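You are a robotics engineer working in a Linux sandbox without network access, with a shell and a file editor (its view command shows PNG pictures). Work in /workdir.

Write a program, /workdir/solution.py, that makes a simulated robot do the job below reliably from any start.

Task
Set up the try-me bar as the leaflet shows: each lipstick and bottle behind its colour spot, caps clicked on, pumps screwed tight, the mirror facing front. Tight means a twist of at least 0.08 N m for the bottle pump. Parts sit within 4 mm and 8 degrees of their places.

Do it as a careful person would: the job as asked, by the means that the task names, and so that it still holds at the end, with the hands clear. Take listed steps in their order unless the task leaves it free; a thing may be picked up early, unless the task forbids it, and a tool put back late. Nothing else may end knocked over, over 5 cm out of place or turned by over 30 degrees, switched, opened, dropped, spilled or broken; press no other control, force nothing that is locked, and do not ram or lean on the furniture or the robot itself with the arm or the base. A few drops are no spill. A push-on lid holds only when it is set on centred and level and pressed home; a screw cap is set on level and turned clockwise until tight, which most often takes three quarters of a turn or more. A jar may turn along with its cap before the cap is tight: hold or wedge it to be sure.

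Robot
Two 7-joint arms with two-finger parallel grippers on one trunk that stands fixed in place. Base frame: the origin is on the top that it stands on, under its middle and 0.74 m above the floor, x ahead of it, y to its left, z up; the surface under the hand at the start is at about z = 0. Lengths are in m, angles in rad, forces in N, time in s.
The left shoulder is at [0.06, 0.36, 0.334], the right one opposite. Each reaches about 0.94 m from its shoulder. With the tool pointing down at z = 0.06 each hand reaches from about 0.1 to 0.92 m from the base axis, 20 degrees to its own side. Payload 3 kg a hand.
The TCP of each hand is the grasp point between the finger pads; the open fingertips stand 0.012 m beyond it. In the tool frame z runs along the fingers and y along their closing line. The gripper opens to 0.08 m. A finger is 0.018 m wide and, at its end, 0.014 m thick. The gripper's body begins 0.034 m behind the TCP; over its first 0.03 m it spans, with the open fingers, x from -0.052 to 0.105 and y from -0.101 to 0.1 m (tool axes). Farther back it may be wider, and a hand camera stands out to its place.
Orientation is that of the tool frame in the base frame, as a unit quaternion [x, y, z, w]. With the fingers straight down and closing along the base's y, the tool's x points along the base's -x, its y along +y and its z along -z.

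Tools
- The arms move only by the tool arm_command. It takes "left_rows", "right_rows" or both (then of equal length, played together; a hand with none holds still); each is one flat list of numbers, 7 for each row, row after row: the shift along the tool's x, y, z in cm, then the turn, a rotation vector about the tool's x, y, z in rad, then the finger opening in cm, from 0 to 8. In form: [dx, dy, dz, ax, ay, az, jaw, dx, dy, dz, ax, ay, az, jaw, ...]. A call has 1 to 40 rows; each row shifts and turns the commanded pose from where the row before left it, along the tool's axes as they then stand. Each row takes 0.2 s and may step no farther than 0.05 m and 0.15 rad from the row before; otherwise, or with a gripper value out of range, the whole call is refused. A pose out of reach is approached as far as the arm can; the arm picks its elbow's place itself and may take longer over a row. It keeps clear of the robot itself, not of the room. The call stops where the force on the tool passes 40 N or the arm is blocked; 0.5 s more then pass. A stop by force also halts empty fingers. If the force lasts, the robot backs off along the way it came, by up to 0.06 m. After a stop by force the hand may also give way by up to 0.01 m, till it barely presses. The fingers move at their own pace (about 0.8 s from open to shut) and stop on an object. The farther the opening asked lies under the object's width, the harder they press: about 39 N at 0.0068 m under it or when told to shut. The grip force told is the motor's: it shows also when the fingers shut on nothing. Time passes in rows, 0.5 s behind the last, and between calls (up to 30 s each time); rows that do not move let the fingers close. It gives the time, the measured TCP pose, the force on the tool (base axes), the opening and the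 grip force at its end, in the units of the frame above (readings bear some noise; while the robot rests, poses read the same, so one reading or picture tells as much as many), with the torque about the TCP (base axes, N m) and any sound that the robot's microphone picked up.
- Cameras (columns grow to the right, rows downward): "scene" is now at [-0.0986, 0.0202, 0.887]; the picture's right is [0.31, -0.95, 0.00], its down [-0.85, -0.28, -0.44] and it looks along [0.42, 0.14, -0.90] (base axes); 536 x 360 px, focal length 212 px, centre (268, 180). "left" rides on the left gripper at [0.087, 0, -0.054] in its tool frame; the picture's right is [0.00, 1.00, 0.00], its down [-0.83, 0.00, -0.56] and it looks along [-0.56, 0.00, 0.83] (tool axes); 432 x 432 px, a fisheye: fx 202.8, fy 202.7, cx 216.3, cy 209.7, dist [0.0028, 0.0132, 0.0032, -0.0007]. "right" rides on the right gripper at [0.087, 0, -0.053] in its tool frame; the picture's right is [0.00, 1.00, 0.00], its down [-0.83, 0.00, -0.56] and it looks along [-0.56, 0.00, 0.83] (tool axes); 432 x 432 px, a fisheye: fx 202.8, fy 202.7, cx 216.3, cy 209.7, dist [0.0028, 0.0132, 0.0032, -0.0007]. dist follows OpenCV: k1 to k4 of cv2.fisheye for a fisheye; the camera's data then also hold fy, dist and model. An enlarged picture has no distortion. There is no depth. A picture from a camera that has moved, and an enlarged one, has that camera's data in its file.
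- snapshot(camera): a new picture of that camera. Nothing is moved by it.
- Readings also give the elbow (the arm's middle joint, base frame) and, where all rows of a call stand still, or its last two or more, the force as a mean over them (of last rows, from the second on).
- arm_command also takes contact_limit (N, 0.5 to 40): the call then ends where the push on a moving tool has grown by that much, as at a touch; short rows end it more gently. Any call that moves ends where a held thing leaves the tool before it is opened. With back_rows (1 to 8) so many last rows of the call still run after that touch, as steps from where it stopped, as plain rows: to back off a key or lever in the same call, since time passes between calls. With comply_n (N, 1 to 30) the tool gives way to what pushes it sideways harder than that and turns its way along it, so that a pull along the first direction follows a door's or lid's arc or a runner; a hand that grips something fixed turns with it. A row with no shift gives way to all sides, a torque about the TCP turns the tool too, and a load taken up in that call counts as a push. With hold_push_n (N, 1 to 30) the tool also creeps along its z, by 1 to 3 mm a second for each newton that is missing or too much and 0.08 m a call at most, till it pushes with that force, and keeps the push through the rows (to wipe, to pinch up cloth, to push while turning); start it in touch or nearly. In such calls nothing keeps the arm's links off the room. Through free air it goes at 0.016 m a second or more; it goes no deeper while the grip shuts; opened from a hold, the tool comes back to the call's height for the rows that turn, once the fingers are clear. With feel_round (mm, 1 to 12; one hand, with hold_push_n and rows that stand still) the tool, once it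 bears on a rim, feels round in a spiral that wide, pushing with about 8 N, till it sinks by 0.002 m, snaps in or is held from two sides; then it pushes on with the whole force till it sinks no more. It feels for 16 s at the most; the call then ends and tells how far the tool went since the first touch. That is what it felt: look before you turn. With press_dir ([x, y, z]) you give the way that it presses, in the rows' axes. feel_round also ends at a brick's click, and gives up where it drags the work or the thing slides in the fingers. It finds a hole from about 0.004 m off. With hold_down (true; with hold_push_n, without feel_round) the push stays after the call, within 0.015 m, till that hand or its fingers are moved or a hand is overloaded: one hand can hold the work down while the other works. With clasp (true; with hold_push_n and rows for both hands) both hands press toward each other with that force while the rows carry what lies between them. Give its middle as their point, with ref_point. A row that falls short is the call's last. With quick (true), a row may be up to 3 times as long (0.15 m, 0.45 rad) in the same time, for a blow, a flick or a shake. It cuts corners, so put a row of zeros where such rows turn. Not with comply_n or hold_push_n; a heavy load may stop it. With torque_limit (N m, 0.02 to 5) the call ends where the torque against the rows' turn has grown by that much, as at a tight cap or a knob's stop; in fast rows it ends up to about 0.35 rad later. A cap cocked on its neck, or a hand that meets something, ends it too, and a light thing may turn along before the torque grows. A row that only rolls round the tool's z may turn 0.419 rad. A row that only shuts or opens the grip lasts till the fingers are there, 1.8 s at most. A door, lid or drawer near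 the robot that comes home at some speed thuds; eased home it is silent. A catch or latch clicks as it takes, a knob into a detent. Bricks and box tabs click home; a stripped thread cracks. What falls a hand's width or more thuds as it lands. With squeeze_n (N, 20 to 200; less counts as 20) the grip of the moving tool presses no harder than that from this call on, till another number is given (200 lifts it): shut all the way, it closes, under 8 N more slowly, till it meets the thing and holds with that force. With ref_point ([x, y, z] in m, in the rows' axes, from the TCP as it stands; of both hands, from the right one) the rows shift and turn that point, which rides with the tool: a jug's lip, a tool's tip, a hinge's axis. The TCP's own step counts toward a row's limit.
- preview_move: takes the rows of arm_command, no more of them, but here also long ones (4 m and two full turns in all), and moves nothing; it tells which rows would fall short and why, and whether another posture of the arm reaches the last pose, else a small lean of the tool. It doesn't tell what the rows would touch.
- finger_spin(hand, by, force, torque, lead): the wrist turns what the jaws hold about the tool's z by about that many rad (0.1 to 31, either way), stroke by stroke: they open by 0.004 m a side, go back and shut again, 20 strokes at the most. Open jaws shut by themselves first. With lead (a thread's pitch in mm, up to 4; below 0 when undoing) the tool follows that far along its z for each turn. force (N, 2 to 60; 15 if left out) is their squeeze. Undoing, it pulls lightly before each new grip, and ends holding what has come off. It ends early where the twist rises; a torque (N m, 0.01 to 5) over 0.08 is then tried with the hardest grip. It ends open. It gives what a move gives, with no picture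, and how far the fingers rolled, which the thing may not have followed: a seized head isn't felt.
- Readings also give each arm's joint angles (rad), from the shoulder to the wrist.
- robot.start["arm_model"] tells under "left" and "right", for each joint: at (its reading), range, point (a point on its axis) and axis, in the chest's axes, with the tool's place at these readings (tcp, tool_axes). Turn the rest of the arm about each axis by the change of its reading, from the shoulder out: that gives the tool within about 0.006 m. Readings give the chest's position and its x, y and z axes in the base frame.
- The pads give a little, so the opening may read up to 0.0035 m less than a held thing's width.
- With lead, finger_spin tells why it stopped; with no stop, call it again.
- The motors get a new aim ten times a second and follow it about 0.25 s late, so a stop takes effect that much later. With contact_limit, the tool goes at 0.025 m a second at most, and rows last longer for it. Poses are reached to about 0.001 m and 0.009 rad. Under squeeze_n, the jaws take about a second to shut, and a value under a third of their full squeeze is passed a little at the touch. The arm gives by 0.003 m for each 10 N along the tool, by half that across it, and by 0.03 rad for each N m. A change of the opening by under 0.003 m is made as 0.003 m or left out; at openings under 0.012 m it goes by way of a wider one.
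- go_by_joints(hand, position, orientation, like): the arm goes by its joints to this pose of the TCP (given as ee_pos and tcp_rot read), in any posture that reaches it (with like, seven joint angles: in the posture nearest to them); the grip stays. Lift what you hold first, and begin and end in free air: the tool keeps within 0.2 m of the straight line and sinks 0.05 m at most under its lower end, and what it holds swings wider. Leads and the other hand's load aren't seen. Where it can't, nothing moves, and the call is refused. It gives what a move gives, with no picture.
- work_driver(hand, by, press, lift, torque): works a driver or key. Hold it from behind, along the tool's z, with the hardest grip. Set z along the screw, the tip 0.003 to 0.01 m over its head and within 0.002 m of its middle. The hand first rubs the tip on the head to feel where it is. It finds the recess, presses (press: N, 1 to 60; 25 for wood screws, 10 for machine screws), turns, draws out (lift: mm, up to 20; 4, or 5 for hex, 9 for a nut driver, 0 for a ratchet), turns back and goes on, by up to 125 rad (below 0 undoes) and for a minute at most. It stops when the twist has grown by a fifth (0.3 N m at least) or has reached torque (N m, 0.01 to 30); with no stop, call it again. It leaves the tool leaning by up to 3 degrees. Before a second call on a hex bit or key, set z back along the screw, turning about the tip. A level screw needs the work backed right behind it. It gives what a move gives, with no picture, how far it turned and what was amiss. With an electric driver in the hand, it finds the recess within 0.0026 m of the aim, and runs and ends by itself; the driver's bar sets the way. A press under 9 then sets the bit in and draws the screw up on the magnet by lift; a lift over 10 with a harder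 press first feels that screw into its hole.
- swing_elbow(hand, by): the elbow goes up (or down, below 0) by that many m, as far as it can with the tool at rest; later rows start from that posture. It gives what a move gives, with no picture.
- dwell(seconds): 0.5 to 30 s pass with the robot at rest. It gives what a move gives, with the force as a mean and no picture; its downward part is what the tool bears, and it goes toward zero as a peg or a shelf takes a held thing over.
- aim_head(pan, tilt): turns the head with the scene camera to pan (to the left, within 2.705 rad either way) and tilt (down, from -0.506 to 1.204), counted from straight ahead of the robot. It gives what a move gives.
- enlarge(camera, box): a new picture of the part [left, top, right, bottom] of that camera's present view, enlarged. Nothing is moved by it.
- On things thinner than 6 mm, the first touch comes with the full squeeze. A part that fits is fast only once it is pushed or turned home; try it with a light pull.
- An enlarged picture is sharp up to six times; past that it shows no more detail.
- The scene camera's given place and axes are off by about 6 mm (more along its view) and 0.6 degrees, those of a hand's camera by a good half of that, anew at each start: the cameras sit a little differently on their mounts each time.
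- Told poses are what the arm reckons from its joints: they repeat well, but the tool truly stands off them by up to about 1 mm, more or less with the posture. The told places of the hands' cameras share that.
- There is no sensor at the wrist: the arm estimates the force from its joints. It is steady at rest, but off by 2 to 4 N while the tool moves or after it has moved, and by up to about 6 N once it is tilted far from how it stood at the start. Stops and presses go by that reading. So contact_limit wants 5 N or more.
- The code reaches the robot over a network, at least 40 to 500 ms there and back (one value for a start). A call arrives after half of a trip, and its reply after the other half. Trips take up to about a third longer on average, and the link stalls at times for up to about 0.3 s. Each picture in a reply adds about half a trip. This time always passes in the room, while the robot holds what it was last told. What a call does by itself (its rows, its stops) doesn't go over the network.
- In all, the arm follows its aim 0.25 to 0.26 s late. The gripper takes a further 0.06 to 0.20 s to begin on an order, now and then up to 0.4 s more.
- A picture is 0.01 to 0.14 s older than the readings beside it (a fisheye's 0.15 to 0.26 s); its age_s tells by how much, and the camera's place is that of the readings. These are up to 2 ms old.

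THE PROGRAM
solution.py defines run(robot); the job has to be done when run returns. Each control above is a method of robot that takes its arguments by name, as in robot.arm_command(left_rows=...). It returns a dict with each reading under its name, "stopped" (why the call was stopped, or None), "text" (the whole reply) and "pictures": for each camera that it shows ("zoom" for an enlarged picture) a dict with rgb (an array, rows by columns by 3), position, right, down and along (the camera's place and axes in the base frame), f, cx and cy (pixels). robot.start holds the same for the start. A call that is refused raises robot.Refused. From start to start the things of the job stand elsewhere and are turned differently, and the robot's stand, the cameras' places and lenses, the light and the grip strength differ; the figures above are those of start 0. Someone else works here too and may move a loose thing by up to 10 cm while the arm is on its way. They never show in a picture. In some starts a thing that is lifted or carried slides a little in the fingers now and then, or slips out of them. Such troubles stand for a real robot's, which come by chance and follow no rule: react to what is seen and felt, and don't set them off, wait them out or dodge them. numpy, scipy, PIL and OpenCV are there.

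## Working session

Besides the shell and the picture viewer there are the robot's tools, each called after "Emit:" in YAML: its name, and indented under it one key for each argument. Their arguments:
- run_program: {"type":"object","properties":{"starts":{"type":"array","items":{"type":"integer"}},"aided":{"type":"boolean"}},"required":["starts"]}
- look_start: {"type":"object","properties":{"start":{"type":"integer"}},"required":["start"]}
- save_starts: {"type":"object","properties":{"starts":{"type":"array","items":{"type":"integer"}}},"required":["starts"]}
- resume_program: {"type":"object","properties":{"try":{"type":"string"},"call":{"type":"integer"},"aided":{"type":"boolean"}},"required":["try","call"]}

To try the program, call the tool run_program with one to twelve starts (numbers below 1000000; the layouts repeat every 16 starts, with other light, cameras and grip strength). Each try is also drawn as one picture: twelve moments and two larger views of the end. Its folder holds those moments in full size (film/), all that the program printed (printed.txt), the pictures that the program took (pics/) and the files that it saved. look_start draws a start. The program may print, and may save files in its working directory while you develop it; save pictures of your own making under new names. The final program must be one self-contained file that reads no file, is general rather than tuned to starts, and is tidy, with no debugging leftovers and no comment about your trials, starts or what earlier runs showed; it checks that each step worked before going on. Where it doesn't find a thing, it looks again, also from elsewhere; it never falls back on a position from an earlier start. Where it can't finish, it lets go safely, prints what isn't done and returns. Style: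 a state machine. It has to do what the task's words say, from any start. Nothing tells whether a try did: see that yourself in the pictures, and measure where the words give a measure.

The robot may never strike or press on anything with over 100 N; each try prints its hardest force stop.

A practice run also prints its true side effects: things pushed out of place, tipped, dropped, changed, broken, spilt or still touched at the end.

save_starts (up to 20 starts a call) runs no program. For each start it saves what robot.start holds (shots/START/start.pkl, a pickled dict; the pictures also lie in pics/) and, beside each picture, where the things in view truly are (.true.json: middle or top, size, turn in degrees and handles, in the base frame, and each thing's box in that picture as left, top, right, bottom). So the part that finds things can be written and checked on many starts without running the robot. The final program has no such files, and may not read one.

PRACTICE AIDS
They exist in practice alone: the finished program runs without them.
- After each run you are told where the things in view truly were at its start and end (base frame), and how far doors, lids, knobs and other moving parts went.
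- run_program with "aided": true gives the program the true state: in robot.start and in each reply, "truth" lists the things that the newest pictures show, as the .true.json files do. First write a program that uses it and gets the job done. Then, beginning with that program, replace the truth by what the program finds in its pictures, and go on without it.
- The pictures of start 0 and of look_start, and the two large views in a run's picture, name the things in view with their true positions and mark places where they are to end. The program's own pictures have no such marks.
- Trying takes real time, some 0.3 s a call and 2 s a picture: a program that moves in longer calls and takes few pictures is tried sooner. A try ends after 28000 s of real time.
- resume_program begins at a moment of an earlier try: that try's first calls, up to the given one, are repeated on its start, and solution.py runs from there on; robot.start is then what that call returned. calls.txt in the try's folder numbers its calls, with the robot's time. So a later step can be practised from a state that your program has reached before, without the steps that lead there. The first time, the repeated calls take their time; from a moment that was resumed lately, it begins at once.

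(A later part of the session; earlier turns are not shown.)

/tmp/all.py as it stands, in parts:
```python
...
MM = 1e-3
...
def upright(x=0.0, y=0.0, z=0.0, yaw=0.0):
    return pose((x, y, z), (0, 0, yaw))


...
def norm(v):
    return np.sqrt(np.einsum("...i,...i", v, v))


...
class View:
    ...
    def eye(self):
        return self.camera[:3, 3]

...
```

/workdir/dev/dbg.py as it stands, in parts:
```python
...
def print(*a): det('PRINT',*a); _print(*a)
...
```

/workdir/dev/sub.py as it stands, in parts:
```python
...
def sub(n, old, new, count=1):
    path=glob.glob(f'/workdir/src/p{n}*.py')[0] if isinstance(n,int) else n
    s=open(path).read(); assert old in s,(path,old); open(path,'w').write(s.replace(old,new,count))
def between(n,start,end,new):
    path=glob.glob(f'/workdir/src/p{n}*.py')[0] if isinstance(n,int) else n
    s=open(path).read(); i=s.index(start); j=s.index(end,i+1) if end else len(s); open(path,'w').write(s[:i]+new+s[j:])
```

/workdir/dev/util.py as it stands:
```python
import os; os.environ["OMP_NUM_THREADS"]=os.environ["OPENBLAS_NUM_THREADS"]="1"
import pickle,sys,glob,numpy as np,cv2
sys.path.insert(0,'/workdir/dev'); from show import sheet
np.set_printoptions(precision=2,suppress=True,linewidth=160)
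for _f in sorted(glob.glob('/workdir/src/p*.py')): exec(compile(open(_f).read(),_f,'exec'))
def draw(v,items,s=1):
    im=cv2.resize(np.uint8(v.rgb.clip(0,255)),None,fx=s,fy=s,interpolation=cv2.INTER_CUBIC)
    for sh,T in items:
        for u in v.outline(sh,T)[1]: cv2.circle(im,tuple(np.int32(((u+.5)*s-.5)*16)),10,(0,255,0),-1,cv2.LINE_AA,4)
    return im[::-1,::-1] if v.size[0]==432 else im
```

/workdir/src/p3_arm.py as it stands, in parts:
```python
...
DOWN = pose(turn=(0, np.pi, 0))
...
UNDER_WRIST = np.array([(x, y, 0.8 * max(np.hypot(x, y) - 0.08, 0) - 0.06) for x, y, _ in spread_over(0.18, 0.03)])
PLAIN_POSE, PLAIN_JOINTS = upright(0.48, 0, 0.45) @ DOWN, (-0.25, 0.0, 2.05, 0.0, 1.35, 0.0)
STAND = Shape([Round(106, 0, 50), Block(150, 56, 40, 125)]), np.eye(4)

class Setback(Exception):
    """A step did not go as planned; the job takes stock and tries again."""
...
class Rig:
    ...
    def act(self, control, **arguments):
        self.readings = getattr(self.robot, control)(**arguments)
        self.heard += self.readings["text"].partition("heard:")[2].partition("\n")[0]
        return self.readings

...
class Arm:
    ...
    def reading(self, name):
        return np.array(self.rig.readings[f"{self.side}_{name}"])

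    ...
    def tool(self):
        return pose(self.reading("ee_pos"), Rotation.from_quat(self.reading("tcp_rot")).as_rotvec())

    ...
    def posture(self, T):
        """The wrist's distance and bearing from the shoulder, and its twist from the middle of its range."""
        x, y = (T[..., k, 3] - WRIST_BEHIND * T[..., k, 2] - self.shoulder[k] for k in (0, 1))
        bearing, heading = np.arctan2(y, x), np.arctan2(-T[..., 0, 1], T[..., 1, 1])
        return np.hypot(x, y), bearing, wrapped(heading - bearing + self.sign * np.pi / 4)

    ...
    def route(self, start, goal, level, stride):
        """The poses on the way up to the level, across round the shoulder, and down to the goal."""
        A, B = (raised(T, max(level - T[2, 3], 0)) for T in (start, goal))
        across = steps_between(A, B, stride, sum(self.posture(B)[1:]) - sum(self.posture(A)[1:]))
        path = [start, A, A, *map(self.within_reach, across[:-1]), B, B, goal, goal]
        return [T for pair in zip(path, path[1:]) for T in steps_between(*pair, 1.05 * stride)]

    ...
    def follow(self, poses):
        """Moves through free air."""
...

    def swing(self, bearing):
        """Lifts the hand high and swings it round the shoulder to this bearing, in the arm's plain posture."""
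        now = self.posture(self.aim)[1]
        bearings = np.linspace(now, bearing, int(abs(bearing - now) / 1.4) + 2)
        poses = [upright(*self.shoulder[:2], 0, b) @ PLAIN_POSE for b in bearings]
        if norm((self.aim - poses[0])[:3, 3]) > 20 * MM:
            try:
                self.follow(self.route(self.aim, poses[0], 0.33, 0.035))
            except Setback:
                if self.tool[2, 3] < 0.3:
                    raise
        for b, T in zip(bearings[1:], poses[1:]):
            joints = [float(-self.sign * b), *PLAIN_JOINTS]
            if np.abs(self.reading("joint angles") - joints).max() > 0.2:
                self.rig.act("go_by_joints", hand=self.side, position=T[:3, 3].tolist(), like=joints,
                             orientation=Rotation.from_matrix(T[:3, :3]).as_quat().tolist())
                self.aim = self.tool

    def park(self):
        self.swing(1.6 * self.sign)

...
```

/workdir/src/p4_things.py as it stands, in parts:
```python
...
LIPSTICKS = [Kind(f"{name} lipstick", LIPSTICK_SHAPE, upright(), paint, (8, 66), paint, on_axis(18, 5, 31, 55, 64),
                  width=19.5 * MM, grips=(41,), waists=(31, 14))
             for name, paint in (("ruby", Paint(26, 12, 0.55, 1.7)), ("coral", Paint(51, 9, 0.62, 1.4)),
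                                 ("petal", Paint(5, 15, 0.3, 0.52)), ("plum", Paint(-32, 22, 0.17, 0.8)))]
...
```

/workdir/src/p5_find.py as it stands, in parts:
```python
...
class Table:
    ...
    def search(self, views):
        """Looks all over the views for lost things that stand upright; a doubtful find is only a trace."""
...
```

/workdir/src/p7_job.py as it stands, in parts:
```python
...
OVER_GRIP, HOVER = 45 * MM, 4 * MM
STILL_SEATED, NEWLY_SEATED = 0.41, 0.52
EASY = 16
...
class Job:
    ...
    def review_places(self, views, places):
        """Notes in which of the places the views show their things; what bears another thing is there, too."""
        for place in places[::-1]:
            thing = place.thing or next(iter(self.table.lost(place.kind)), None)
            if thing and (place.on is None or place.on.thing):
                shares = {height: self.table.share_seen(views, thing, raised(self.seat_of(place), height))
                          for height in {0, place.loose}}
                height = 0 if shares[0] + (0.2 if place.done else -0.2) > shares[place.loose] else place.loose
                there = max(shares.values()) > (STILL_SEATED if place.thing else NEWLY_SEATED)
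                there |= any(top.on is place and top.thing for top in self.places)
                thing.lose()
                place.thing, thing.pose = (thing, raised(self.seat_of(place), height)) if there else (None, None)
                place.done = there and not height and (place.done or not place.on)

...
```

```bash
cd /workdir; cat dev/sub.py dev/build.sh dev/dbg.py dev/j1.py dev/j2.py; ls runs | tail -40
```

```text
import glob
def sub(n, old, new, count=1):
    path=glob.glob(f'/workdir/src/p{n}*.py')[0] if isinstance(n,int) else n
    s=open(path).read(); assert old in s,(path,old); open(path,'w').write(s.replace(old,new,count))
def between(n,start,end,new):
    path=glob.glob(f'/workdir/src/p{n}*.py')[0] if isinstance(n,int) else n
    s=open(path).read(); i=s.index(start); j=s.index(end,i+1) if end else len(s); open(path,'w').write(s[:i]+new+s[j:])
#!/bin/sh
cd /workdir && cat src/p*.py "$@" dev/dbg.py > solution.py && python3 -c "import solution"; rm -rf __pycache__

# ---- development logging
import pickle as _pk, time as _time, traceback as _tb, sys as _sys
LOG=[]; JOB=[None]; DET=[]; TRUTH=globals().get('TRUTH',('measure_load','inspect','grip')); SEEN={}
def det(*a): DET.append(' '.join(str(x) for x in a))
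_print=print
def print(*a): det('PRINT',*a); _print(*a)
def _six(T): return f"{np.round(T[:3,3]/MM,1)}{np.round(turn_of(T)/DEG,1)}"
_act=Rig.act
def _extra(r): return [l for l in r['text'].split('\n') if not l.startswith(('t:','left','right','chest','head','stopped','truth','stops so'))]
def _act2(self,control,**a):
    if control=='go_by_joints' and abs(self.readings[a['hand']+'_joint angles'][2])>.8: det('    joints',np.round(self.readings[a['hand']+'_joint angles'],1))
    r=_act(self,control,**a); self._n=getattr(self,'_n',0)+1
    h=a.get('hand') or ('left' if 'left_rows' in a else 'right')
    o={k[:7]:(round(v,2) if isinstance(v,float) else v) for k,v in a.items() if 'rows' not in k and k not in('hand','position','like','orientation')}
    if o or r['stopped'] or _extra(r):
        det(f"    t={r['t']} {h[0]} {o} p={np.round(np.array(r[h+'_ee_pos'])*1000,1)} F={r[h+'_force']} o={r[h+'_opening']*1000:.1f}/{r[h+'_gripper_force']}",'TOUCH' if 'as much as' in (r['stopped'] or '') else r['stopped'] or '',_extra(r) or '')
    return r
Rig.act=_act2
_vi=View.__init__
def _vi2(self,p,m,w): _vi(self,p,m,w); self._pic=p
View.__init__=_vi2
def _wrap_look(cls):
    f=cls.look
    def look(self,*a):
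        v=f(self,*a); rig=getattr(self,'rig',self); job=JOB[0]
        names=[fr.name for fr in _tb.extract_stack() if hasattr(Job,fr.name) and fr.name!='run']
        e=dict(tag='/'.join(names),hand=self.camera.name,pic=dict(v._pic,rgb=cv2.imencode('.png',np.uint8(np.round(v._pic['rgb'])))[1]),mend=self.camera.mend,white=self.camera.white,t=rig.readings['t'],
               readings={k:x for k,x in rig.readings.items() if k.startswith(('left','right'))},things=[t.pose for t in job.table.things],kinds=[t.kind.name for t in job.table.things],
               in_hand=None if job.in_hand is None else job.in_hand.copy())
        if cls is Arm: e.update(tool=self.tool,opening=self.opening)
        if job.plan: e.update(thing=job.table.things.index(job.plan.thing),kind=job.plan.thing.kind.name,hold=job.plan.hold,goal=job.plan.goal)
        if 'truth' in rig.robot.start and names[-1] in TRUTH:
            e['truth']=rig.robot.snapshot(camera=self.camera.name)['truth']
            for t in e['truth']:
                c=np.array(t['centre']); old=SEEN.setdefault(t['name'],[np.array(u['centre']) for u in rig.robot.start['truth'] if u['name']==t['name']])
                if t['foot_top_z'][0]<.009 and all(norm(c-o)>.004 for o in old):
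                    if len(old)>=(4 if 'cap' in t['name'] else 2 if t['name']=='bottle pump' else 1): det('  MOVED',t['name'],c,'tilt',t['tilt'],'from',old if len(old)<3 else '','seen at',e['tag'],len(LOG))
                    old.append(c)
            k=job.plan.thing.kind.name.split()[-1]
            ts=[t for t in e['truth'] if t['name'].endswith(k)]
            if ts:
                t=e['true']=min(ts,key=lambda t:norm(np.array(t['centre'])-self.tool[:3,3]))
                nom=self.tool@inverse(job.plan.hold)
                if names[-1]=='measure_load': det('      true-nominal (cam,y,up)',np.round((np.array(t['centre'])-apply(nom,job.plan.thing.kind.shape.middle))@upright(yaw=yaw_of(self.tool))[:3,:3]/MM,1),'tilt',t['tilt'],'nominal tilt',round(lean_of(nom)/DEG,1))
        v._id=len(LOG); LOG.append(e); return v
    cls.look=look
_wrap_look(Arm); _wrap_look(Rig)
LAST={}
def _keep(name):
    f=globals()[name]
    def g(*a,**k): LAST[name]=r=f(*a,**k); return r
    globals()[name]=g
_keep('likeness'); _keep('outline_share')
def _after(cls,name,say,before=lambda *a:None):
    f=getattr(cls,name)
    def g(self,*a,**k):
        b=before(self,*a); r=None
        try: r=f(self,*a,**k); return r
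        finally:
            try:
                s=say(self,r,b,*a)
                if s: det(s)
            except Exception as x: det('dbg',name,repr(x))
    setattr(cls,name,g)
def _plan(j,r,b):
    p=j.plan
    if p: return f"== t={j.rig.readings['t']} {p.thing.kind.name}->{p.place.name if p.place.kind else 'roll' if p.place is ROLLED else 'push' if p.place is PUSHED else 'rest' if p.place is IN_REST else 'bed' if lean_of(p.goal)>1 else 'aside'} {p.arm.side} cost {p.cost:.1f} h{p.hold[2,3]/MM:.0f} tilt{np.arcsin(p.hold[2,0])/DEG:.0f} w{p.width/MM:.0f} at {np.round(p.thing.pose[:2,3]/MM)} cpu {_time.process_time()-b:.1f}"+(f" FALLEN {lean_of(p.thing.pose)/DEG:.0f} lean {lean_of(p.thing.pose@p.hold@DOWN)/DEG:.0f}/{lean_of(p.goal@p.hold@DOWN)/DEG:.0f} to {np.round(p.goal[:3,3]/MM)}" if p.goal is not None and p.thing.fallen else '')
_after(Job,'choose',_plan,lambda j:_time.process_time())
_after(Job,'survey',lambda j,r,b:f"survey t={j.rig.readings['t']} wall {j.rig.wall[0,3]:.3f} "+' '.join(t.kind.name[:3]+(str(np.int32(t.pose[:2,3]/MM)) if t.pose is not None else ' LOST') for t in j.table.things))
_after(Table,'identify',lambda t,r,b,v,th,lead:f"  round#{len(LOG)-len(v)}+{len(v)} {th.kind.name} lead {np.int32(lead/MM)} like {r[0]:.2f} "+('' if r[1] is None else f"at {np.round(apply(r[1],th.kind.shape.middle)/MM,1)} lean {lean_of(r[1])/DEG:.0f} axis {np.round(r[1][:3,2],2)} cpu {_time.process_time()-b:.0f}"),lambda *a:_time.process_time())
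_after(Job,'look_closely',lambda j,r,b,arm,t,*a:f"  close#{len(LOG)-1} {LOG[-1]['tag'].split('/')[0]} share {LAST['outline_share']:.2f} "+(_six(inverse(arm.tool)@t.pose@inverse(b)@arm.tool) if t.pose is not None else 'LOST'),lambda j,arm,t,*a:t.pose)
_after(Job,'measure_load',lambda j,r,b,*a:f"  load#{len(LOG)-1} "+_six(r@inverse(j.in_hand)))
_after(Job,'grip',lambda j,r,b,*a:j.in_hand is not None and f"  grip#{len(LOG)-1} "+_six(j.in_hand@j.plan.hold))
_after(Job,'measure_goal',lambda j,r,b,*a:j.plan.place is not ASIDE and f"  bar#{len(LOG)-1} share {LAST['outline_share']:.2f} "+(_six(inverse(j.plan.goal@j.plan.hold)@r@j.plan.hold) if r is not None else ''))
_after(Table,'share_seen',lambda t,r,b,v,th,T:f"  seen#{len(LOG)-1} {th.kind.name} {r:.2f}")
_after(Arm,'sink_to',lambda a,r,b,*g:len(g)>1 and f"  short {r/MM:.1f}")
_after(Arm,'reaches',lambda a,r,b,*g:None if r else f"  UNREACHABLE {a.side} {np.round(a.posture(g[0][-1]),2)} rows {len(g[0])}")
def run(robot):
    pm=robot.preview_move
    class R:
        def __getattr__(s,n): return getattr(robot0,n)
        def preview_move(s,**k):
            r=pm(**k)
            if 'every row is in reach' not in r['text']: det('  PREVIEW',r['text'][:500])
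            return r
    robot0=robot; robot=R()
    np.set_printoptions(precision=2,suppress=True,linewidth=200)
    try:
        JOB[0]=Job(robot); JOB[0].run()
    except Exception: print(_tb.format_exc()[-1200:])
    finally:
        _pk.dump(LOG,open('log.pkl','wb')); open('detail.txt','w').write('\n'.join(DET)+'\n'); np.save('clutter.npy',JOB[0].table.clutter)
from fk import *
def tcp(side,q):
    m=AM[side]; T=pose((0,0,.3338))
    for p,ax,at,a in zip(m['point'],m['axis'],m['at'],q):
        p=np.array(p); T=T@pose(p)@pose(turn=np.array(ax)*(a-at))@pose(-p)
    E=np.eye(4); E[:3,3]=m['tcp']; E[:3,:3]=np.array(m['tool_axes']).T
    return T@E
def ik(side,T,like):
    lo,hi=np.array(AM[side]['range']).T
    f=lambda q:np.r_[(tcp(side,q)-T)[:3].ravel()*100,(q-like)*.1]
    return least_squares(f,np.clip(like,lo+.05,hi-.05),bounds=(lo,hi)).x
A=dict(zip(('left','right'),fake_rig(upright(.69)).arms))
skin=hand_shape(80).skin(20*MM)
def line_(side,a,b):
    qs=np.linspace(a,b,41); Ts=np.array([tcp(side,q) for q in qs]); P=Ts[:,:3,3]; L=np.linspace(P[0],P[-1],200)
    dev=norm(P[:,None]-L[None]).min(1).max()
    xs=max(max(apply(T,skin)[:,0].max(),*(o[0][0]+.07 for o in fk(side,q))) for T,q in zip(Ts,qs))
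    return f"sink {min(P[0,2],P[-1,2])-P[:,2].min():.3f} dev {dev:.2f} xmax {xs:.3f} lean {max(lean_of(T@DOWN) for T in Ts)/DEG:.0f} elbow {np.min([norm(fk(side,q)[3][0][:2]) for q in qs]):.2f}"
def plain(a,b,P=PLAIN_POSE): return upright(*a.shoulder[:2],0,b)@P
if __name__=='__main__':
  print(np.round(AM['right']['range'],2).tolist())
  for side,q in (('right',[2.6,.9,-2.1,2,.7,1.6,-.6]),('right',[1.8,.8,-2.1,2,.7,1.6,-.6]),('right',[2.8,.7,-2.1,2,.6,1.5,-.5]),('left',[-.9,.6,2.1,2,-.5,1.5,.5]),('left',[0,1.3,2.2,1.9,-1.1,2,.8]),('right',[2.4,-.6,-1,2,-.5,1.5,.4]),('right',[.3,-.4,-.8,2,-.3,1.4,.2])):
    a=A[side]; now=a.posture(tcp(side,q))[1]; q=ik(side,plain(a,now),np.array(q)); print(side,q,'bearing',round(now,2))
    J=lambda b:np.array([-a.sign*b,*PLAIN_JOINTS])
    for b in (now,now-.85*np.sign(now)): print('   direct',round(b,2),line_(side,q,ik(side,plain(a,b),J(b))))
    for r,z in ((.48,.6),(.42,.7),(.36,.65)):
        hi=ik(side,plain(a,now,upright(r,0,z)@DOWN),J(now))
        print('   via',r,z,line_(side,q,hi),'|',line_(side,hi,ik(side,plain(a,b),J(b))))
from j1 import *
for th in (1.0,1.2,1.5): print(th,tcp('right',[0,0,0,th,0,np.pi-th,0])[:3,3]*1000,tcp('left',[0,0,0,th,0,np.pi-th,0])[:3,3]*1000)
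for side,q in (('right',[2.6,.9,-2.1,2,.7,1.6,-.6]),('right',[1.8,.8,-2.1,2,.7,1.6,-.6]),('left',[-.9,.6,2.1,2,-.5,1.5,.5]),('left',[0,1.3,2.2,1.9,-1.1,2,.8])):
    a=A[side]; now=a.posture(tcp(side,q))[1]; q=ik(side,plain(a,now),np.array(q)); print(side,q,'bearing',round(now,2))
    J=lambda b:np.array([-a.sign*b,*PLAIN_JOINTS]); b=now-.85*np.sign(now)
    for th in (1.0,1.5):
      for j3 in (q[2],np.sign(q[2])*1.57,q[2]/2):
        hi=np.array([-a.sign*now-j3,0,j3,th,0,np.pi-th,0])
        print('   via',th,hi[[0,2]],line_(side,q,hi),'|',line_(side,hi,ik(side,plain(a,b),J(b))))
030_start55
030_start58
030_start59
030_start61
030_start63
031_start64
031_start66
031_start67
031_start69
031_start70
031_start73
031_start74
031_start76
031_start79
032_start200
032_start201
032_start202
032_start203
032_start204
032_start205
032_start206
032_start207
032_start208
032_start209
033_start13
033_start15
033_start200
033_start205
033_start206
033_start67
034_start210
034_start211
034_start212
034_start213
034_start214
034_start215
034_start216
034_start217
034_start218
034_start219
```

```bash
cd /workdir; cat dev/falls.py dev/seats.py; cat dev/drop3.py
```

```text
import sys,re,glob
f=lambda s:re.sub(r'\s+',' ',s).replace('[ ','[').replace(' ]',']').replace('. ',' ').replace('.]',']')
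for run in sorted(glob.glob(f'/workdir/runs/{sys.argv[1]}/detail.txt')):
    print('#'+run.split('/')[-2]); last=''
    for l in open(run):
        if l.startswith('==') and ('FALLEN' in l or '->aside' in l): print(' ',f(l[3:]).replace('cost ','c').replace('FALLEN ','F'))
        elif 'round#' in l: print('     ',f(re.sub(r'axis.*','',l)))
        elif 'UNREACH' in l: print('     ',f(l))
        elif 'PRINT' in l and 'carry: lost' not in l and l!=last: print('   ',f(l[6:])[:110]); last=l
import sys,re,glob
f=lambda s:re.sub(r'\s+',' ',s).replace('[ ','[').replace(' ]',']')
for run in sorted(glob.glob(f'/workdir/runs/{sys.argv[1]}/detail.txt')):
    out='#'+run.split('/')[-2]; t=''
    for l in open(run):
        t=(re.search(r't=(\d+)',l) or [0,t])[1]
        if l.startswith('=='):
            m=re.search(r't=\S+ (\S+).*->(.*) (left|right) cost (\S+) h(\S+) tilt(\S+) w(\d+)',l); head=f" | {m[1][:3]}{'*'*(m[2]=='aside')}{m[3][0].upper()}{float(m[4]):.0f}"+(f"t{m[6]}" if int(m[6]) else '')+'E'*(m[7]=='70')
        elif 'grip#' in l: out+=head
        elif 'load#' in l:
            z=float(re.search(r'\[(.*?)\]',l)[1].split()[2])
            if z>1.2: out+=f' slid{z:.0f}'
        elif l.startswith('  short'): z=float(l.split()[1]); out+=f' {z:.0f}' if z>1.5 or z<-2.5 else '.'
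        elif "'contact': 19" in l or "'contact': 25" in l: out+='!'
        elif 'UNREACH' in l: out+=' U'
        elif 'PRINT' in l or 'thud' in l: out+=' <'+f(l).replace('PRINT ','')[-110:]+f'@{t}>'
    print(out)

# ---- dev harness: drop the mirror on purpose, again and again
import random as _random
TRUTH=('inspect','measure_load')
_carry=Job.carry
def _truth(j):
    out=[]
    for cam in ('scene','left') if 'truth' in j.rig.robot.start else ():
        for t in j.rig.robot.snapshot(camera=cam)['truth']:
            if not any(t['name']==u['name'] and norm(np.array(t['centre'])-u['centre'])<.004 for u in out): out.append(t)
    return out
def _lying(j): return ' '.join(f"{t['name'].split()[0][:3]}.{t['name'].split()[-1][:3]}{np.round(np.array(t['centre'])/MM,1)}/{t['tilt']}" for t in _truth(j) if t['tilt']>7 and t['name'].split()[-1] in('bottle','pump','pot','mirror','lipstick','cap'))
def _drop(j):
    p=j.plan; arm=p.arm; R=j.__dict__.setdefault('rnd',_random.Random(int(j.table.bar.pose[0,3]*1e8))); kind=p.thing.kind
    if kind is not MIRROR or p.place not in j.places or lean_of(p.thing.trace)>.2 or j.__dict__.get('drops',0)>=4 or j.rig.readings['t']>1700: return _carry(j)
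    j.drops=j.__dict__.get('drops',0)+1; p.thing.moves=0; p.place.setbacks=0; p.thing.misses=0
    path=j.way(arm,arm.aim,raised(p.goal,p.place.entry+20*MM)@inverse(j.in_hand),(kind.shape,j.in_hand),0.035)
    k=min(R.choice([1,1,1,2,2,2,3,3,5,7]),len(path)-1); path=path[:k+2]
    rows=arm.rows(path); r=list(rows.values())[0]
    for i in range(k,len(path)): r[7*i+6]=min(p.width*100+.6,8)
    j.rig.act('arm_command',**rows); arm.aim=arm.tool; j.rig.act('dwell',seconds=3)
    print('DROP',kind.name,'row',k,_lying(j))
    raise Setback('lost')
Job.carry=_drop
_choose=Job.choose
def choose(j):
    for p in j.places:
        if p.kind is not MIRROR: p.setbacks=99
    if any(t.fallen for t in j.wanted(j.places)): det('  TRUE',_lying(j))
    return _choose(j) if j.rig.readings['t']<2400 else State.FINISH
Job.choose=choose
Place.name=property(lambda p:p.kind.name[:3])
```

```bash
cd /workdir; python3 - <<'E'
import glob,re,collections
C=collections.Counter(); N=collections.Counter()
for run in sorted(glob.glob('runs/*/detail.txt')):
    s=open(run).read()
    if 'DROP' in s: continue
    k=None; out=[]
    for l in s.split('\n'):
        if l.startswith('=='):
            m=re.search(r't=\S+ (.*?)->',l); k=m[1].split()[-1] if m else None
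        elif 'grip#' in l: N[k]+=1
        elif 'PRINT' in l and 'lost what' in l: C[k]+=1; out.append((k,l.split()[1]))
    if out: print(run.split('/')[1],out)
print(C,N)
E
cd dev; python3 j1.py | head -1; python3 j2.py | head -12
```

```text
021_start5 [('pot', 'carry:'), ('mirror', 'carry:')]
021_start6 [('bottle', 'carry:'), ('lipstick', 'carry:')]
021_start7 [('lipstick', 'carry:')]
024_start33 [('mirror', 'carry:')]
025_start104 [('bottle', 'carry:')]
025_start109 [('mirror', 'carry:')]
025_start110 [('mirror', 'carry:')]
034_start212 [('cap', 'carry:'), ('cap', 'carry:')]
034_start215 [('cap', 'carry:')]
034_start217 [('cap', 'carry:')]
Counter({'mirror': 4, 'cap': 4, 'bottle': 2, 'lipstick': 2, 'pot': 1}) Counter({'lipstick': 187, 'cap': 183, 'bottle': 89, 'pump': 87, 'mirror': 53, 'pot': 48})
[[-2.86, 2.86], [-1.73, 1.73], [-2.86, 2.86], [0.1, 3.04], [-2.86, 2.86], [-0.58, 3.12], [-3.65, 2.08]]
1.0 [ 509.03 -359.98  719.85] [509.12 359.9  719.81]
1.2 [ 558.51 -359.99  658.99] [558.58 359.89 658.93]
1.5 [ 607.73 -360.    552.41] [607.77 359.89 552.32]
right [ 2.61  0.86 -2.07  1.99  0.73  1.64 -0.6 ] bearing 0.99
   via 1.0 [ 3.06 -2.07] sink 0.000 dev 0.07 xmax 0.428 lean 3 elbow 0.21 | sink 0.000 dev 0.09 xmax 0.609 lean 7 elbow 0.31
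   via 1.0 [ 2.56 -1.57] sink 0.000 dev 0.07 xmax 0.428 lean 9 elbow 0.21 | sink 0.000 dev 0.08 xmax 0.607 lean 6 elbow 0.31
   via 1.0 [ 2.03 -1.04] sink 0.007 dev 0.07 xmax 0.433 lean 15 elbow 0.19 | sink 0.000 dev 0.07 xmax 0.607 lean 4 elbow 0.31
   via 1.5 [ 3.06 -2.07] sink 0.000 dev 0.03 xmax 0.465 lean 2 elbow 0.21 | sink 0.000 dev 0.07 xmax 0.613 lean 7 elbow 0.31
   via 1.5 [ 2.56 -1.57] sink 0.002 dev 0.02 xmax 0.465 lean 8 elbow 0.21 | sink 0.000 dev 0.06 xmax 0.609 lean 6 elbow 0.31
   via 1.5 [ 2.03 -1.04] sink 0.046 dev 0.06 xmax 0.469 lean 14 elbow 0.19 | sink 0.000 dev 0.06 xmax 0.607 lean 4 elbow 0.31
right [ 1.77  0.81 -2.08  2.    0.69  1.6  -0.56] bearing 0.12
   via 1.0 [ 2.19 -2.08] sink 0.000 dev 0.07 xmax 0.610 lean 3 elbow 0.17 | sink 0.000 dev 0.09 xmax 0.630 lean 7 elbow 0.36
```

```bash
cd /workdir; grep -n -B8 -A3 "lost what" runs/034_start212/detail.txt | cut -c1-230; grep -n -B6 -A3 "lost what" runs/034_start215/detail.txt | cut -c1-230;  grep -n -B6 -A3 "lost what" runs/034_start217/detail.txt | cut -c1-230
```

```text
202-  seen#107 buff bottle 0.61
203-survey t=1188.6 wall 0.686 bar[350 -10] lea[497  26] pec[404  18] buf[428  79] rub[360  92] cor[336  30] pet[312 -30] plu[288 -92] pum[ 281 -245] pum[404  18] pum[428  79] mir[386 -62] mir[426 273] swa[ 347 -129] cap[200 140] 
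204-== t=1188.6 cap->cap of the petal lipstick right cost 8.1 h32 tilt-0 w20 at [201. 140.] cpu 3.2
205-  close#109 reach share 0.76 [-0.3  0.3 -0. ][-0. -0.  0.]
206-    t=1219.5 r {'contact': 6} p=[201.7 140.   31.1] F=[1.3, 1.0, -1.0] o=30.0/0.0  
207-    t=1225.0 r {'squeeze': 25} p=[201.2 140.2  32. ] F=[1.5, 0.9, -0.5] o=20.6/21.9  
208-  grip#110 [-0.   0.3 -0. ][ 0.  0. -0.]
209-    t=1227.0 r {} p=[204.3 135.4 139.1] F=[1.6, 0.5, -1.5] o=0.0/14.8 stopped in row 5 (right hand): the held thing left the tool; the commanded pose is now the measured one 
210:PRINT carry: the right hand has lost what it held
211-    t=1228.1 r {'squeeze': 25} p=[204.4 135.3 139. ] F=[1.8, 0.6, -1.6] o=0.0/15.1  
212-    t=1229.4 r {'squeeze': 200} p=[204.4 135.3 139. ] F=[1.8, 0.5, -1.6] o=10.1/0.2  
213-    t=1232.6 r {'squeeze': 200} p=[203.9 135.5 200.2] F=[1.0, 1.0, -0.8] o=79.6/0.0  
--
273-== t=1523.2 cap->cap of the plum lipstick right cost 13.7 h32 tilt-12 w20 at [136.   0.] cpu 0.3
274-  close#147 reach share 0.51 [-5.2 -0.1  1.1][-0.  0. -0.]
275-  close#148 reach share 0.69 [ 4.9 -0.2 -1.1][-0.  0. -0.]
276-  close#149 reach share 0.67 [-0.2  0.1  0.1][-0.  0. -0.]
277-    t=1559.8 r {'contact': 6} p=[134.8   0.9  32.2] F=[1.6, 1.4, 1.3] o=30.7/0.0  
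278-    t=1563.5 r {'squeeze': 25} p=[135.2   0.1  32.1] F=[1.6, 1.4, 1.2] o=20.4/22.1  
279-  grip#150 [-0.2 -0.2  0.1][0. 0. 0.]
280-    t=1567.0 r {} p=[182.  -27.6 139. ] F=[2.4, 2.9, -0.2] o=8.8/0.1 stopped in row 12 (right hand): the held thing left the tool; the commanded pose is now the measured one ['heard: thud']
281:PRINT carry: the right hand has lost what it held
282-    t=1568.1 r {'squeeze': 25} p=[181.9 -27.7 138.9] F=[2.3, 3.0, 0.1] o=0.0/26.3  
283-    t=1569.4 r {'squeeze': 200} p=[181.9 -27.7 138.9] F=[2.3, 2.9, 0.1] o=10.1/0.2  
284-    t=1572.8 r {'squeeze': 200} p=[182.2 -27.9 199.8] F=[2.1, 3.3, -0.7] o=79.6/0.1  
222-== t=1310.4 cap->cap of the plum lipstick right cost 9.4 h32 tilt12 w20 at [ 316. -224.] cpu 0.3
223-  close#118 reach share 0.82 [-0.2  0.  -0. ][ 0. -0.  0.]
224-    t=1341.6 r {'contact': 6} p=[ 316.4 -224.4   32.1] F=[-0.1, 0.0, 1.6] o=30.0/0.0  
225-    t=1347.7 r {'squeeze': 25} p=[ 316.5 -223.8   32.1] F=[-0.9, -0.4, 0.7] o=20.5/22.9  
226-  grip#119 [ 0.7 -0.3  0.3][ 0.  0. -0.]
227-    t=1349.9 r {} p=[ 319.3 -198.2  138.6] F=[0.8, -1.5, -0.2] o=0.0/0.2 stopped in row 7 (right hand): the held thing left the tool; the commanded pose is now the measured one ['heard: thud']
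228:PRINT carry: the right hand has lost what it held
229-    t=1351.0 r {'squeeze': 25} p=[ 319.2 -198.2  138.7] F=[0.8, -1.2, -0.3] o=0.0/0.1  
230-    t=1352.5 r {'squeeze': 200} p=[ 319.2 -198.2  138.6] F=[0.8, -1.2, -0.2] o=10.0/0.1  
231-    t=1355.7 r {'squeeze': 200} p=[ 319.4 -198.2  200. ] F=[0.3, -1.5, 0.4] o=79.8/0.1  
202-== t=1275.2 cap->cap of the petal lipstick right cost 7.9 h32 tilt-0 w20 at [167. -15.] cpu 1.8
203-  close#103 reach share 0.76 [ 0.1 -0.3  0. ][ 0.  0. -0.]
204-    t=1314.0 r {'contact': 6} p=[167.  -14.9  31. ] F=[-0.2, -0.5, -0.2] o=30.8/0.1  
205-    t=1321.8 r {'squeeze': 25} p=[167.  -14.6  31.6] F=[-1.2, 0.3, -1.2] o=20.2/20.4  
206-  grip#104 [ 0.3 -0.7 -0.4][ 0.  0. -0.]
207-    t=1324.2 r {} p=[166.  -14.7 133.5] F=[0.4, -0.1, -0.6] o=0.5/0.0 stopped in row 3 (right hand): the held thing left the tool; the commanded pose is now the measured one 
208:PRINT carry: the right hand has lost what it held
209-    t=1325.7 r {'squeeze': 25} p=[166.  -14.7 133.7] F=[0.0, 0.0, -0.3] o=0.5/0.0  
210-    t=1327.3 r {'squeeze': 200} p=[166.  -14.7 133.6] F=[0.0, 0.1, -0.4] o=10.4/0.2  
211-    t=1331.2 r {'squeeze': 200} p=[166.  -15.  200.2] F=[-0.2, -0.4, -0.7] o=79.7/0.0  
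```

```bash
cd /workdir/dev; cp -r ../src old/src_032; cat > ed23.py <<'E'
from sub import *
sub(3,'''PLAIN_POSE, PLAIN_JOINTS = upright(0.48, 0, 0.45) @ DOWN, (-0.25, 0.0, 2.05, 0.0, 1.35, 0.0)
''','''PLAIN_POSE, PLAIN_JOINTS = upright(0.48, 0, 0.45) @ DOWN, np.array([0, -0.25, 0, 2.05, 0, 1.35, 0])
TALL_POSE, TALL_JOINTS = upright(0.449, 0, 0.72) @ DOWN, np.array([0, 0, 0, 1.0, 0, 2.14, 0])
''')
between(3,'    def swing(self, bearing):','    def park(self):','''    def round_shoulder(self, bearing):
        return upright(*self.shoulder[:2], 0, bearing)

    def take_posture(self, bearing, T, joints):
        """Goes by the joints to the pose T and about these joint angles, both turned to this bearing."""
        T, joints = self.round_shoulder(bearing) @ T, joints - self.sign * bearing * np.eye(7)[0]
        if np.abs(self.reading("joint angles") - joints).max() > 0.2:
            stopped = self.rig.act("go_by_joints", hand=self.side, position=T[:3, 3].tolist(), like=joints.tolist(),
                                   orientation=Rotation.from_matrix(T[:3, :3]).as_quat().tolist())["stopped"]
            self.aim = self.tool
            if stopped:
                raise Setback(f"the {self.side} arm did not get round ({stopped})")

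    def swing(self, bearing):
        """Lifts the hand high and swings it round the shoulder to this bearing, in the arm's plain posture.

        An upper arm that has rolled far is stood upright first, as it then rolls back without swaying the hand.
        """
        now = self.posture(self.aim)[1]
        lifted = self.round_shoulder(now) @ PLAIN_POSE
        if norm((self.aim - lifted)[:3, 3]) > 20 * MM:
            try:
                self.follow(self.route(self.aim, lifted, 0.33, 0.035))
            except Setback:
                if self.tool[2, 3] < 0.3:
                    raise
        roll = self.reading("joint angles")[2]
        if abs(roll) > 1.5:
            self.take_posture(now, TALL_POSE, TALL_JOINTS + 0.85 * roll * np.array([-1, 0, 1, 0, 0, 0, 0]))
        for step in np.linspace(now, bearing, int(abs(bearing - now) / 1.4) + 2)[1:]:
            self.take_posture(step, PLAIN_POSE, PLAIN_JOINTS)

''')
sub(7,'''STILL_SEATED, NEWLY_SEATED = 0.41, 0.52''','''NEWLY_SEATED, STILL_SEATED, LIPSTICK_STILL_SEATED = 0.52, 0.41, 0.35''')
sub(7,'''                there = max(shares.values()) > (STILL_SEATED if place.thing else NEWLY_SEATED)
''','''                still = LIPSTICK_STILL_SEATED if place.kind in LIPSTICKS else STILL_SEATED
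                there = max(shares.values()) > (still if place.thing else NEWLY_SEATED)
''')
E
python3 ed23.py; cd ..; grep -h "joints \[" runs/03[0-4]*/detail.txt | sort | uniq -c | sort -k3 | head -50; grep -c "go_by" runs/034_start212/calls.txt; cat dev/drop2.py; grep -h -A1 "joints \[" runs/03[0-4]*/detail.txt | grep -v "joints \[" | grep -i "stop" | cut -c1-300
```

```text
      1     joints [ 0.1 -0.4  0.9  2.   0.4  1.4 -0.3]
      1     joints [ 0.3 -0.4 -0.8  2.  -0.3  1.4  0.3]
      1     joints [ 1.3  0.3 -1.3  1.7  1.   1.8 -0.6]
      2     joints [ 1.9 -0.4 -0.8  2.  -0.3  1.4  0.2]
      1     joints [ 1.9 -0.4 -0.8  2.  -0.3  1.4  0.3]
      3     joints [ 2.  -0.5 -0.9  2.  -0.4  1.4  0.3]
      2     joints [ 2.1 -0.4 -0.9  2.  -0.3  1.4  0.3]
      2     joints [ 2.2 -0.5 -0.9  2.  -0.4  1.4  0.3]
      1     joints [ 2.3 -0.6 -1.   2.  -0.5  1.5  0.4]
      2     joints [ 2.4 -0.6 -1.   2.  -0.5  1.5  0.4]
      1     joints [ 2.5  0.8 -2.1  2.   0.6  1.6 -0.5]
      1     joints [ 2.6  0.8 -2.1  2.   0.7  1.6 -0.6]
      1     joints [ 2.6  0.9 -2.1  2.   0.7  1.6 -0.6]
      1     joints [ 2.7  0.8 -2.1  2.   0.7  1.6 -0.6]
      1     joints [ 2.7  0.9 -2.1  2.   0.7  1.6 -0.6]
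      1     joints [ 2.8  0.7 -2.1  2.   0.6  1.6 -0.5]
      1     joints [-0.2 -0.4  0.9  2.   0.3  1.4 -0.3]
      1     joints [-0.3 -0.4  0.9  2.   0.3  1.4 -0.3]
      1     joints [-0.5 -0.4  0.9  2.   0.3  1.4 -0.3]
      1     joints [-1.6 -0.6  1.   2.   0.5  1.5 -0.4]
126

# ---- dev harness: drop things on purpose
import random as _random
TRUTH=('inspect','measure_load')
_carry=Job.carry
CHANCE={'bottle':.3,'pump':.25,'pot':.3,'mirror':.4,'lipstick':.3,'cap':.4}
def _truth(j):
    out=[]
    for cam in ('scene','left','right') if 'truth' in j.rig.robot.start else ():
        for t in j.rig.robot.snapshot(camera=cam)['truth']:
            if not any(t['name']==u['name'] and norm(np.array(t['centre'])-u['centre'])<.004 for u in out): out.append(t)
    return out
def _lying(j): return ' '.join(f"{t['name'].split()[0][:3]}.{t['name'].split()[-1][:3]}{np.round(np.array(t['centre'])/MM,1)}/{t['tilt']}" for t in _truth(j) if t['tilt']>7 and t['name'].split()[-1] in('bottle','pump','pot','mirror','lipstick','cap'))
def _drop(j):
    p=j.plan; arm=p.arm; R=j.__dict__.setdefault('rnd',_random.Random(int(j.table.bar.pose[0,3]*1e8)))
    kind=p.thing.kind; n=j.__dict__.setdefault('carried',[]); w=kind.name.split()[-1]
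    first=p.thing not in n; n.append(p.thing)
    if not first or p.thing.moves or lean_of(p.thing.trace)>.2 or R.random()>CHANCE[w] or j.__dict__.get('drops',0)>=4 or j.rig.readings['t']>2800: return _carry(j)
    j.drops=j.__dict__.get('drops',0)+1
    path=j.way(arm,arm.aim,raised(p.goal,p.place.entry+20*MM)@inverse(j.in_hand),(kind.shape,j.in_hand),0.035)
    k=min(R.choice([1,1,2,2,3,4,5,6,8,10]),len(path)-1); path=path[:k+2]
    rows=arm.rows(path); r=list(rows.values())[0]
    for i in range(k,len(path)): r[7*i+6]=min(p.width*100+.6,8)
    j.rig.act('arm_command',**rows); arm.aim=arm.tool; j.rig.act('dwell',seconds=3)
    print('DROP',kind.name,'row',k,_lying(j))
    raise Setback('lost')
Job.carry=_drop
_choose=Job.choose
def choose(j):
    if any(t.fallen for t in j.wanted(j.places)): det('  TRUE',_lying(j))
    return _choose(j) if j.rig.readings['t']<3600 else State.FINISH
Job.choose=choose
def _screw(j): j.plan.place.setbacks=99; j.plan.arm.move(raised(j.plan.arm.aim,.06)); return State.CHOOSE
Job.screw=_screw
    t=1547.8 r {} p=[ 563.5 -133.8  423. ] F=[-0.9, 1.0, -0.8] o=43.2/0.1 stopped (right hand): the force on the tool passed its limit at 40 N (the readings are from after the stop); the commanded pose is now the measured one ['the right wrist leant on something, up to 44 N', 'hardest press of base,
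    t=1548.8 r {} p=[ 563.7 -133.7  422.9] F=[-0.8, 1.1, -0.6] o=43.2/0.0 stopped (right hand): the arm was blocked (hand on something outside); the commanded pose is now the measured one ['the right wrist leant on something, up to 47 N', 'hardest press of base, trunk or arm so far: 47 N']
```

```bash
cd /workdir; ls runs/034_start212 runs/034_start212/film; cat dev/log.py; sed -n 284,330p runs/034_start212/detail.txt | cut -c1-200
```

```text
runs/034_start212:
calls.txt
clutter.npy
detail.txt
film
film.png
log.pkl
pics
printed.txt
solution.py

runs/034_start212/film:
00_0s.png
01_49s.png
02_105s.png
03_204s.png
04_335s.png
05_535s.png
06_748s.png
07_971s.png
08_1202s.png
09_1485s.png
10_1831s.png
11_2173s.png
from util import *
KINDS=[t.kind for t in Table().things]
def load(run):
    L=pickle.load(open(glob.glob(f'/workdir/runs/{run}/log.pkl')[0],'rb')); return L
def view_of(e,screens=True):
    v=View(dict(e['pic'],rgb=cv2.imdecode(e['pic']['rgb'],1)),e['mend'],e['white'])
    if 'tool' in e: v.screens=[(Shape(hand_shape(round(e['opening']/MM)).drawn),e['tool'])]
    return v
def items(e):
    it=[(k.shape,T) for k,T in zip(KINDS,e['things']) if T is not None]
    if e['in_hand'] is not None and 'tool' in e: it.append((KINDS[e['thing']].shape,e['tool']@e['in_hand']))
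    return it
if __name__=='__main__':
    ims=[];lab=[]
    for spec in sys.argv[1].split(';'):
        run,ix=spec.split(':',1); L=load(run)
        for i in eval(ix,{'L':L,'tag':lambda t:[i for i,e in enumerate(L) if t in e['tag']]}):
            ims.append(draw(view_of(L[i]),items(L[i]) if len(sys.argv)<5 else [],float(sys.argv[3]))); lab.append(f"{i} {L[i]['tag']}")
    sheet(ims,'/workdir/v/a.png',int(sys.argv[2]),1,lab)
    t=1572.8 r {'squeeze': 200} p=[182.2 -27.9 199.8] F=[2.1, 3.3, -0.7] o=79.6/0.1  
  seen#162 bar 0.95
  seen#162 plum lipstick 0.62
  seen#162 capped petal lipstick 0.55
  seen#162 capped coral lipstick 0.65
  seen#162 capped ruby lipstick 0.60
  seen#162 mirror 0.74
  seen#162 swab pot 0.77
  seen#162 pump 0.58
  seen#162 pump 0.34
  seen#162 pump 0.60
  seen#162 pump 0.33
  seen#162 pecan bottle 0.60
  seen#162 buff bottle 0.61
  seen#162 cap 0.28
survey t=1654.0 wall 0.686 bar[350 -10] lea[497  26] pec[404  18] buf[428  79] cap[360  92] cap[336  30] cap[312 -30] plu[288 -92] pum[ 281 -245] pum[404  18] pum[428  79] mir[386 -62] mir[426 273] sw
PRINT examine: the cap is not in sight
  seen#175 bar 0.86
  seen#175 plum lipstick 0.58
  seen#175 capped petal lipstick 0.57
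  seen#175 capped coral lipstick 0.63
  seen#175 capped ruby lipstick 0.59
  seen#175 mirror 0.76
  seen#175 swab pot 0.72
  seen#175 pump 0.63
  seen#175 pump 0.44
  seen#175 pump 0.57
  seen#175 pump 0.37
  seen#175 pecan bottle 0.59
  seen#175 buff bottle 0.64
  seen#175 cap 0.26
survey t=1737.9 wall 0.686 bar[350 -10] lea[497  26] pec[404  18] buf[428  79] cap[360  92] cap[336  30] cap[312 -30] plu[288 -92] pum[ 281 -245] pum[404  18] pum[428  79] mir[386 -62] mir[426 273] sw
  round#176+4 cap lead [ 165 -214   82] like 0.04 at [ 163.8 -202.4   78.6] lean 108 axis [ 0.23 -0.93 -0.3 ] cpu 4
PRINT examine: the cap is not in sight
  seen#192 bar 0.88
  seen#192 plum lipstick 0.58
  seen#192 capped petal lipstick 0.56
  seen#192 capped coral lipstick 0.64
  seen#192 capped ruby lipstick 0.64
  seen#192 mirror 0.73
  seen#192 swab pot 0.73
  seen#192 pump 0.57
  seen#192 pump 0.31
  seen#192 pump 0.58
  seen#192 pump 0.37
  seen#192 pecan bottle 0.62
  seen#192 buff bottle 0.63
```

View /workdir/runs/034_start212/film.png

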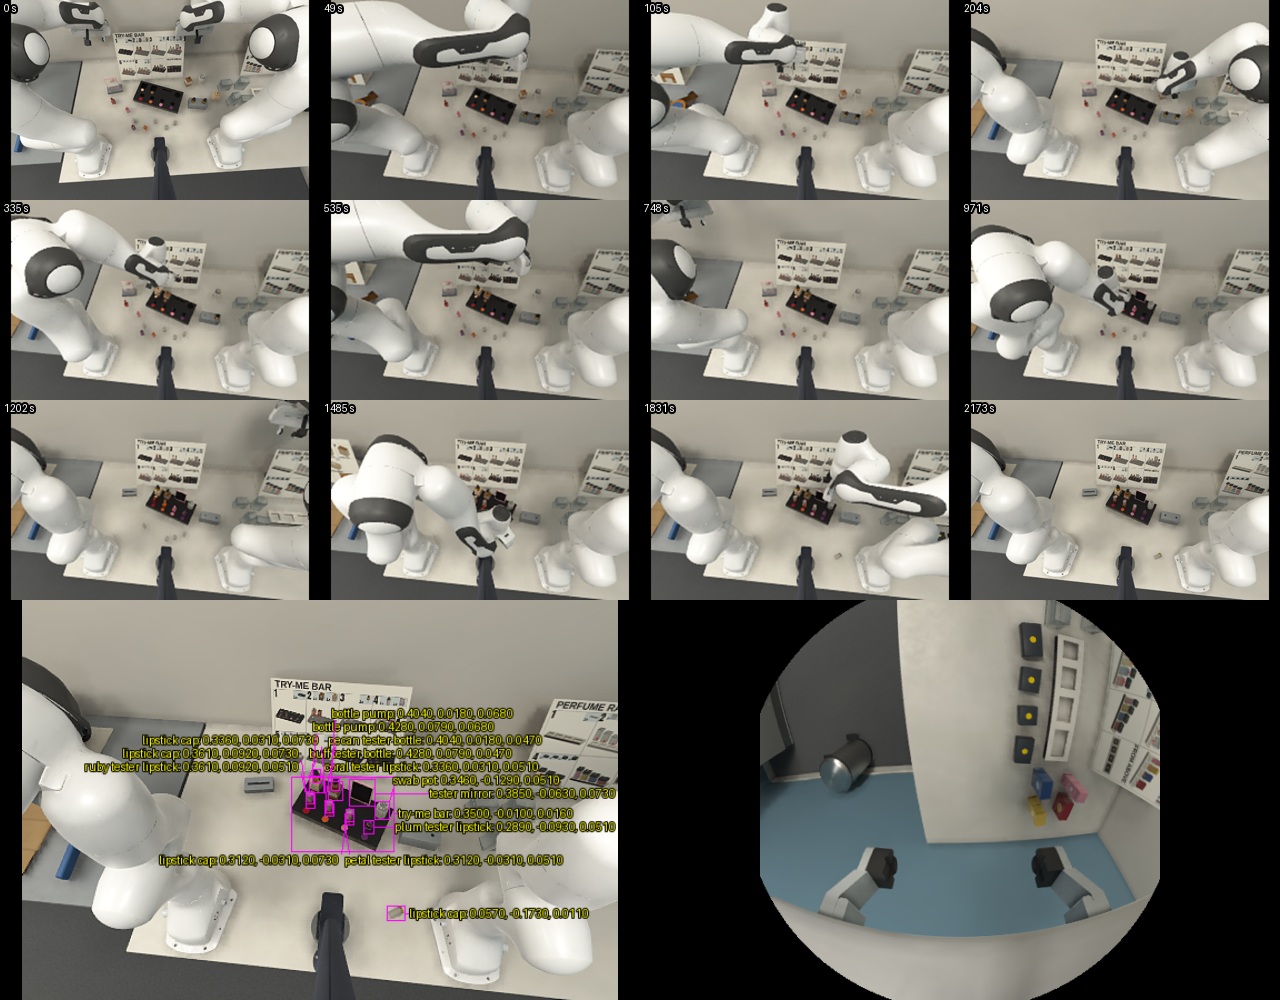

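```bash
cd /workdir/dev; python3 log.py "034_start212:list(range(151,163))" 4 0.5 x; cat fk.py | head -40; cat fp2.py | head -60
```

```text
from pl import *
AM=pickle.load(open(sorted(glob.glob('/workdir/shots/*/start.pkl'))[0],'rb'))['arm_model']
def fk(side,q):
    m=AM[side]; T=pose((0,0,.3338)); out=[]
    for p,ax,at,a in zip(m['point'],m['axis'],m['at'],q):
        p=np.array(p); out.append((apply(T,p),T[:3,:3]@ax))
        T=T@pose(p)@pose(turn=np.array(ax)*(a-at))@pose(-p)
    return out
if __name__=='__main__':
    A=dict(zip(('left','right'),fake_rig(upright(.69)).arms)); rows=[]
    for d in sorted(glob.glob('/workdir/runs/02[1-4]*/detail.txt')):
        run=d.split('/')[-2]
        for e in load(run):
            if e['tag'] in('grip','seat/measure_load') and lean_of(e['tool']@DOWN)>30*DEG:
                a=A[e['hand']]; T=e['tool']; q=e['readings'][a.side+'_joint angles']; o=fk(a.side,q)
                dist,b,_=a.posture(T); z=T[:3,2]; out=z[:2]@(np.cos(b),np.sin(b)); side=z[:2]@(-np.sin(b),np.cos(b))
                P=apply(T,(0,0,-.207)); hs=b+np.array([-1,0,1]); back=unit(np.cross(np.cross(np.c_[np.cos(hs),np.sin(hs),0*hs],z),z))
                rows.append((round(out,2),round(side,2),round(dist,2),round((o[5][0]-P)[2]/.088,2),round(back[:,2].min(),2),round(back[1,2],2),round(q[2],1),round(q[4],1),round(q[5],1)))
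    print('out side dist | uz true, min, mid | q3 q5 q6')
    for r in sorted(set(rows)): print(*r,end=' ; ')
from fplan import *
import re
def cases(pat):
    out=[]
    for d in sorted(glob.glob(f'/workdir/runs/{pat}/detail.txt')):
        run=d.split('/')[-2]; seen=set()
        for m in re.finditer(r'round#(\d+)\+(\d) (.*?) lead .*? like (\S+) at .* lean (\d+)',open(d).read()):
            if float(m[4])>.36 and int(m[5])>7 and (m[3] not in seen or m[3] in('cap','pump')): out.append((run,int(m[1])+int(m[2]),m[3])); seen.add(m[3])
    return out
def play(c):
    run,i,name=c; j=fake_job(run,i); t0=time.time()
    for p in j.places:
        for t in j.table.known(p.kind):
            if norm((t.pose-j.seat_of(p))[:3,3])<.008: p.thing=t; p.done=True
    o=f'{run[9:]}#{i} {name}: '
    for _ in range(9):
        if not any(t.fallen for t in j.wanted(j.places)): break
        try: j.choose()
        except Setback as x: o+=' NONE'; break
        p=j.plan
        if p is None: break
        o+=' '+say(p)+'|'
        if not p.place.kind: p.thing.moves+=1; p.thing.pose=p.goal
        else: p.place.thing=p.thing; p.place.done=True; p.thing.pose=j.seat_of(p.place)
    print(o,f'{time.time()-t0:.0f}s',flush=True)
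if __name__=='__main__':
    import multiprocessing as mp
    cv2.setNumThreads(1); cs=cases(sys.argv[1])
    if len(sys.argv)>2: cs=[c for c in cs if any(a in f'{c[0][9:]}#{c[1]} {c[2]}' for a in sys.argv[2:])]
    mp.Pool(2).map(play,cs,1)
```

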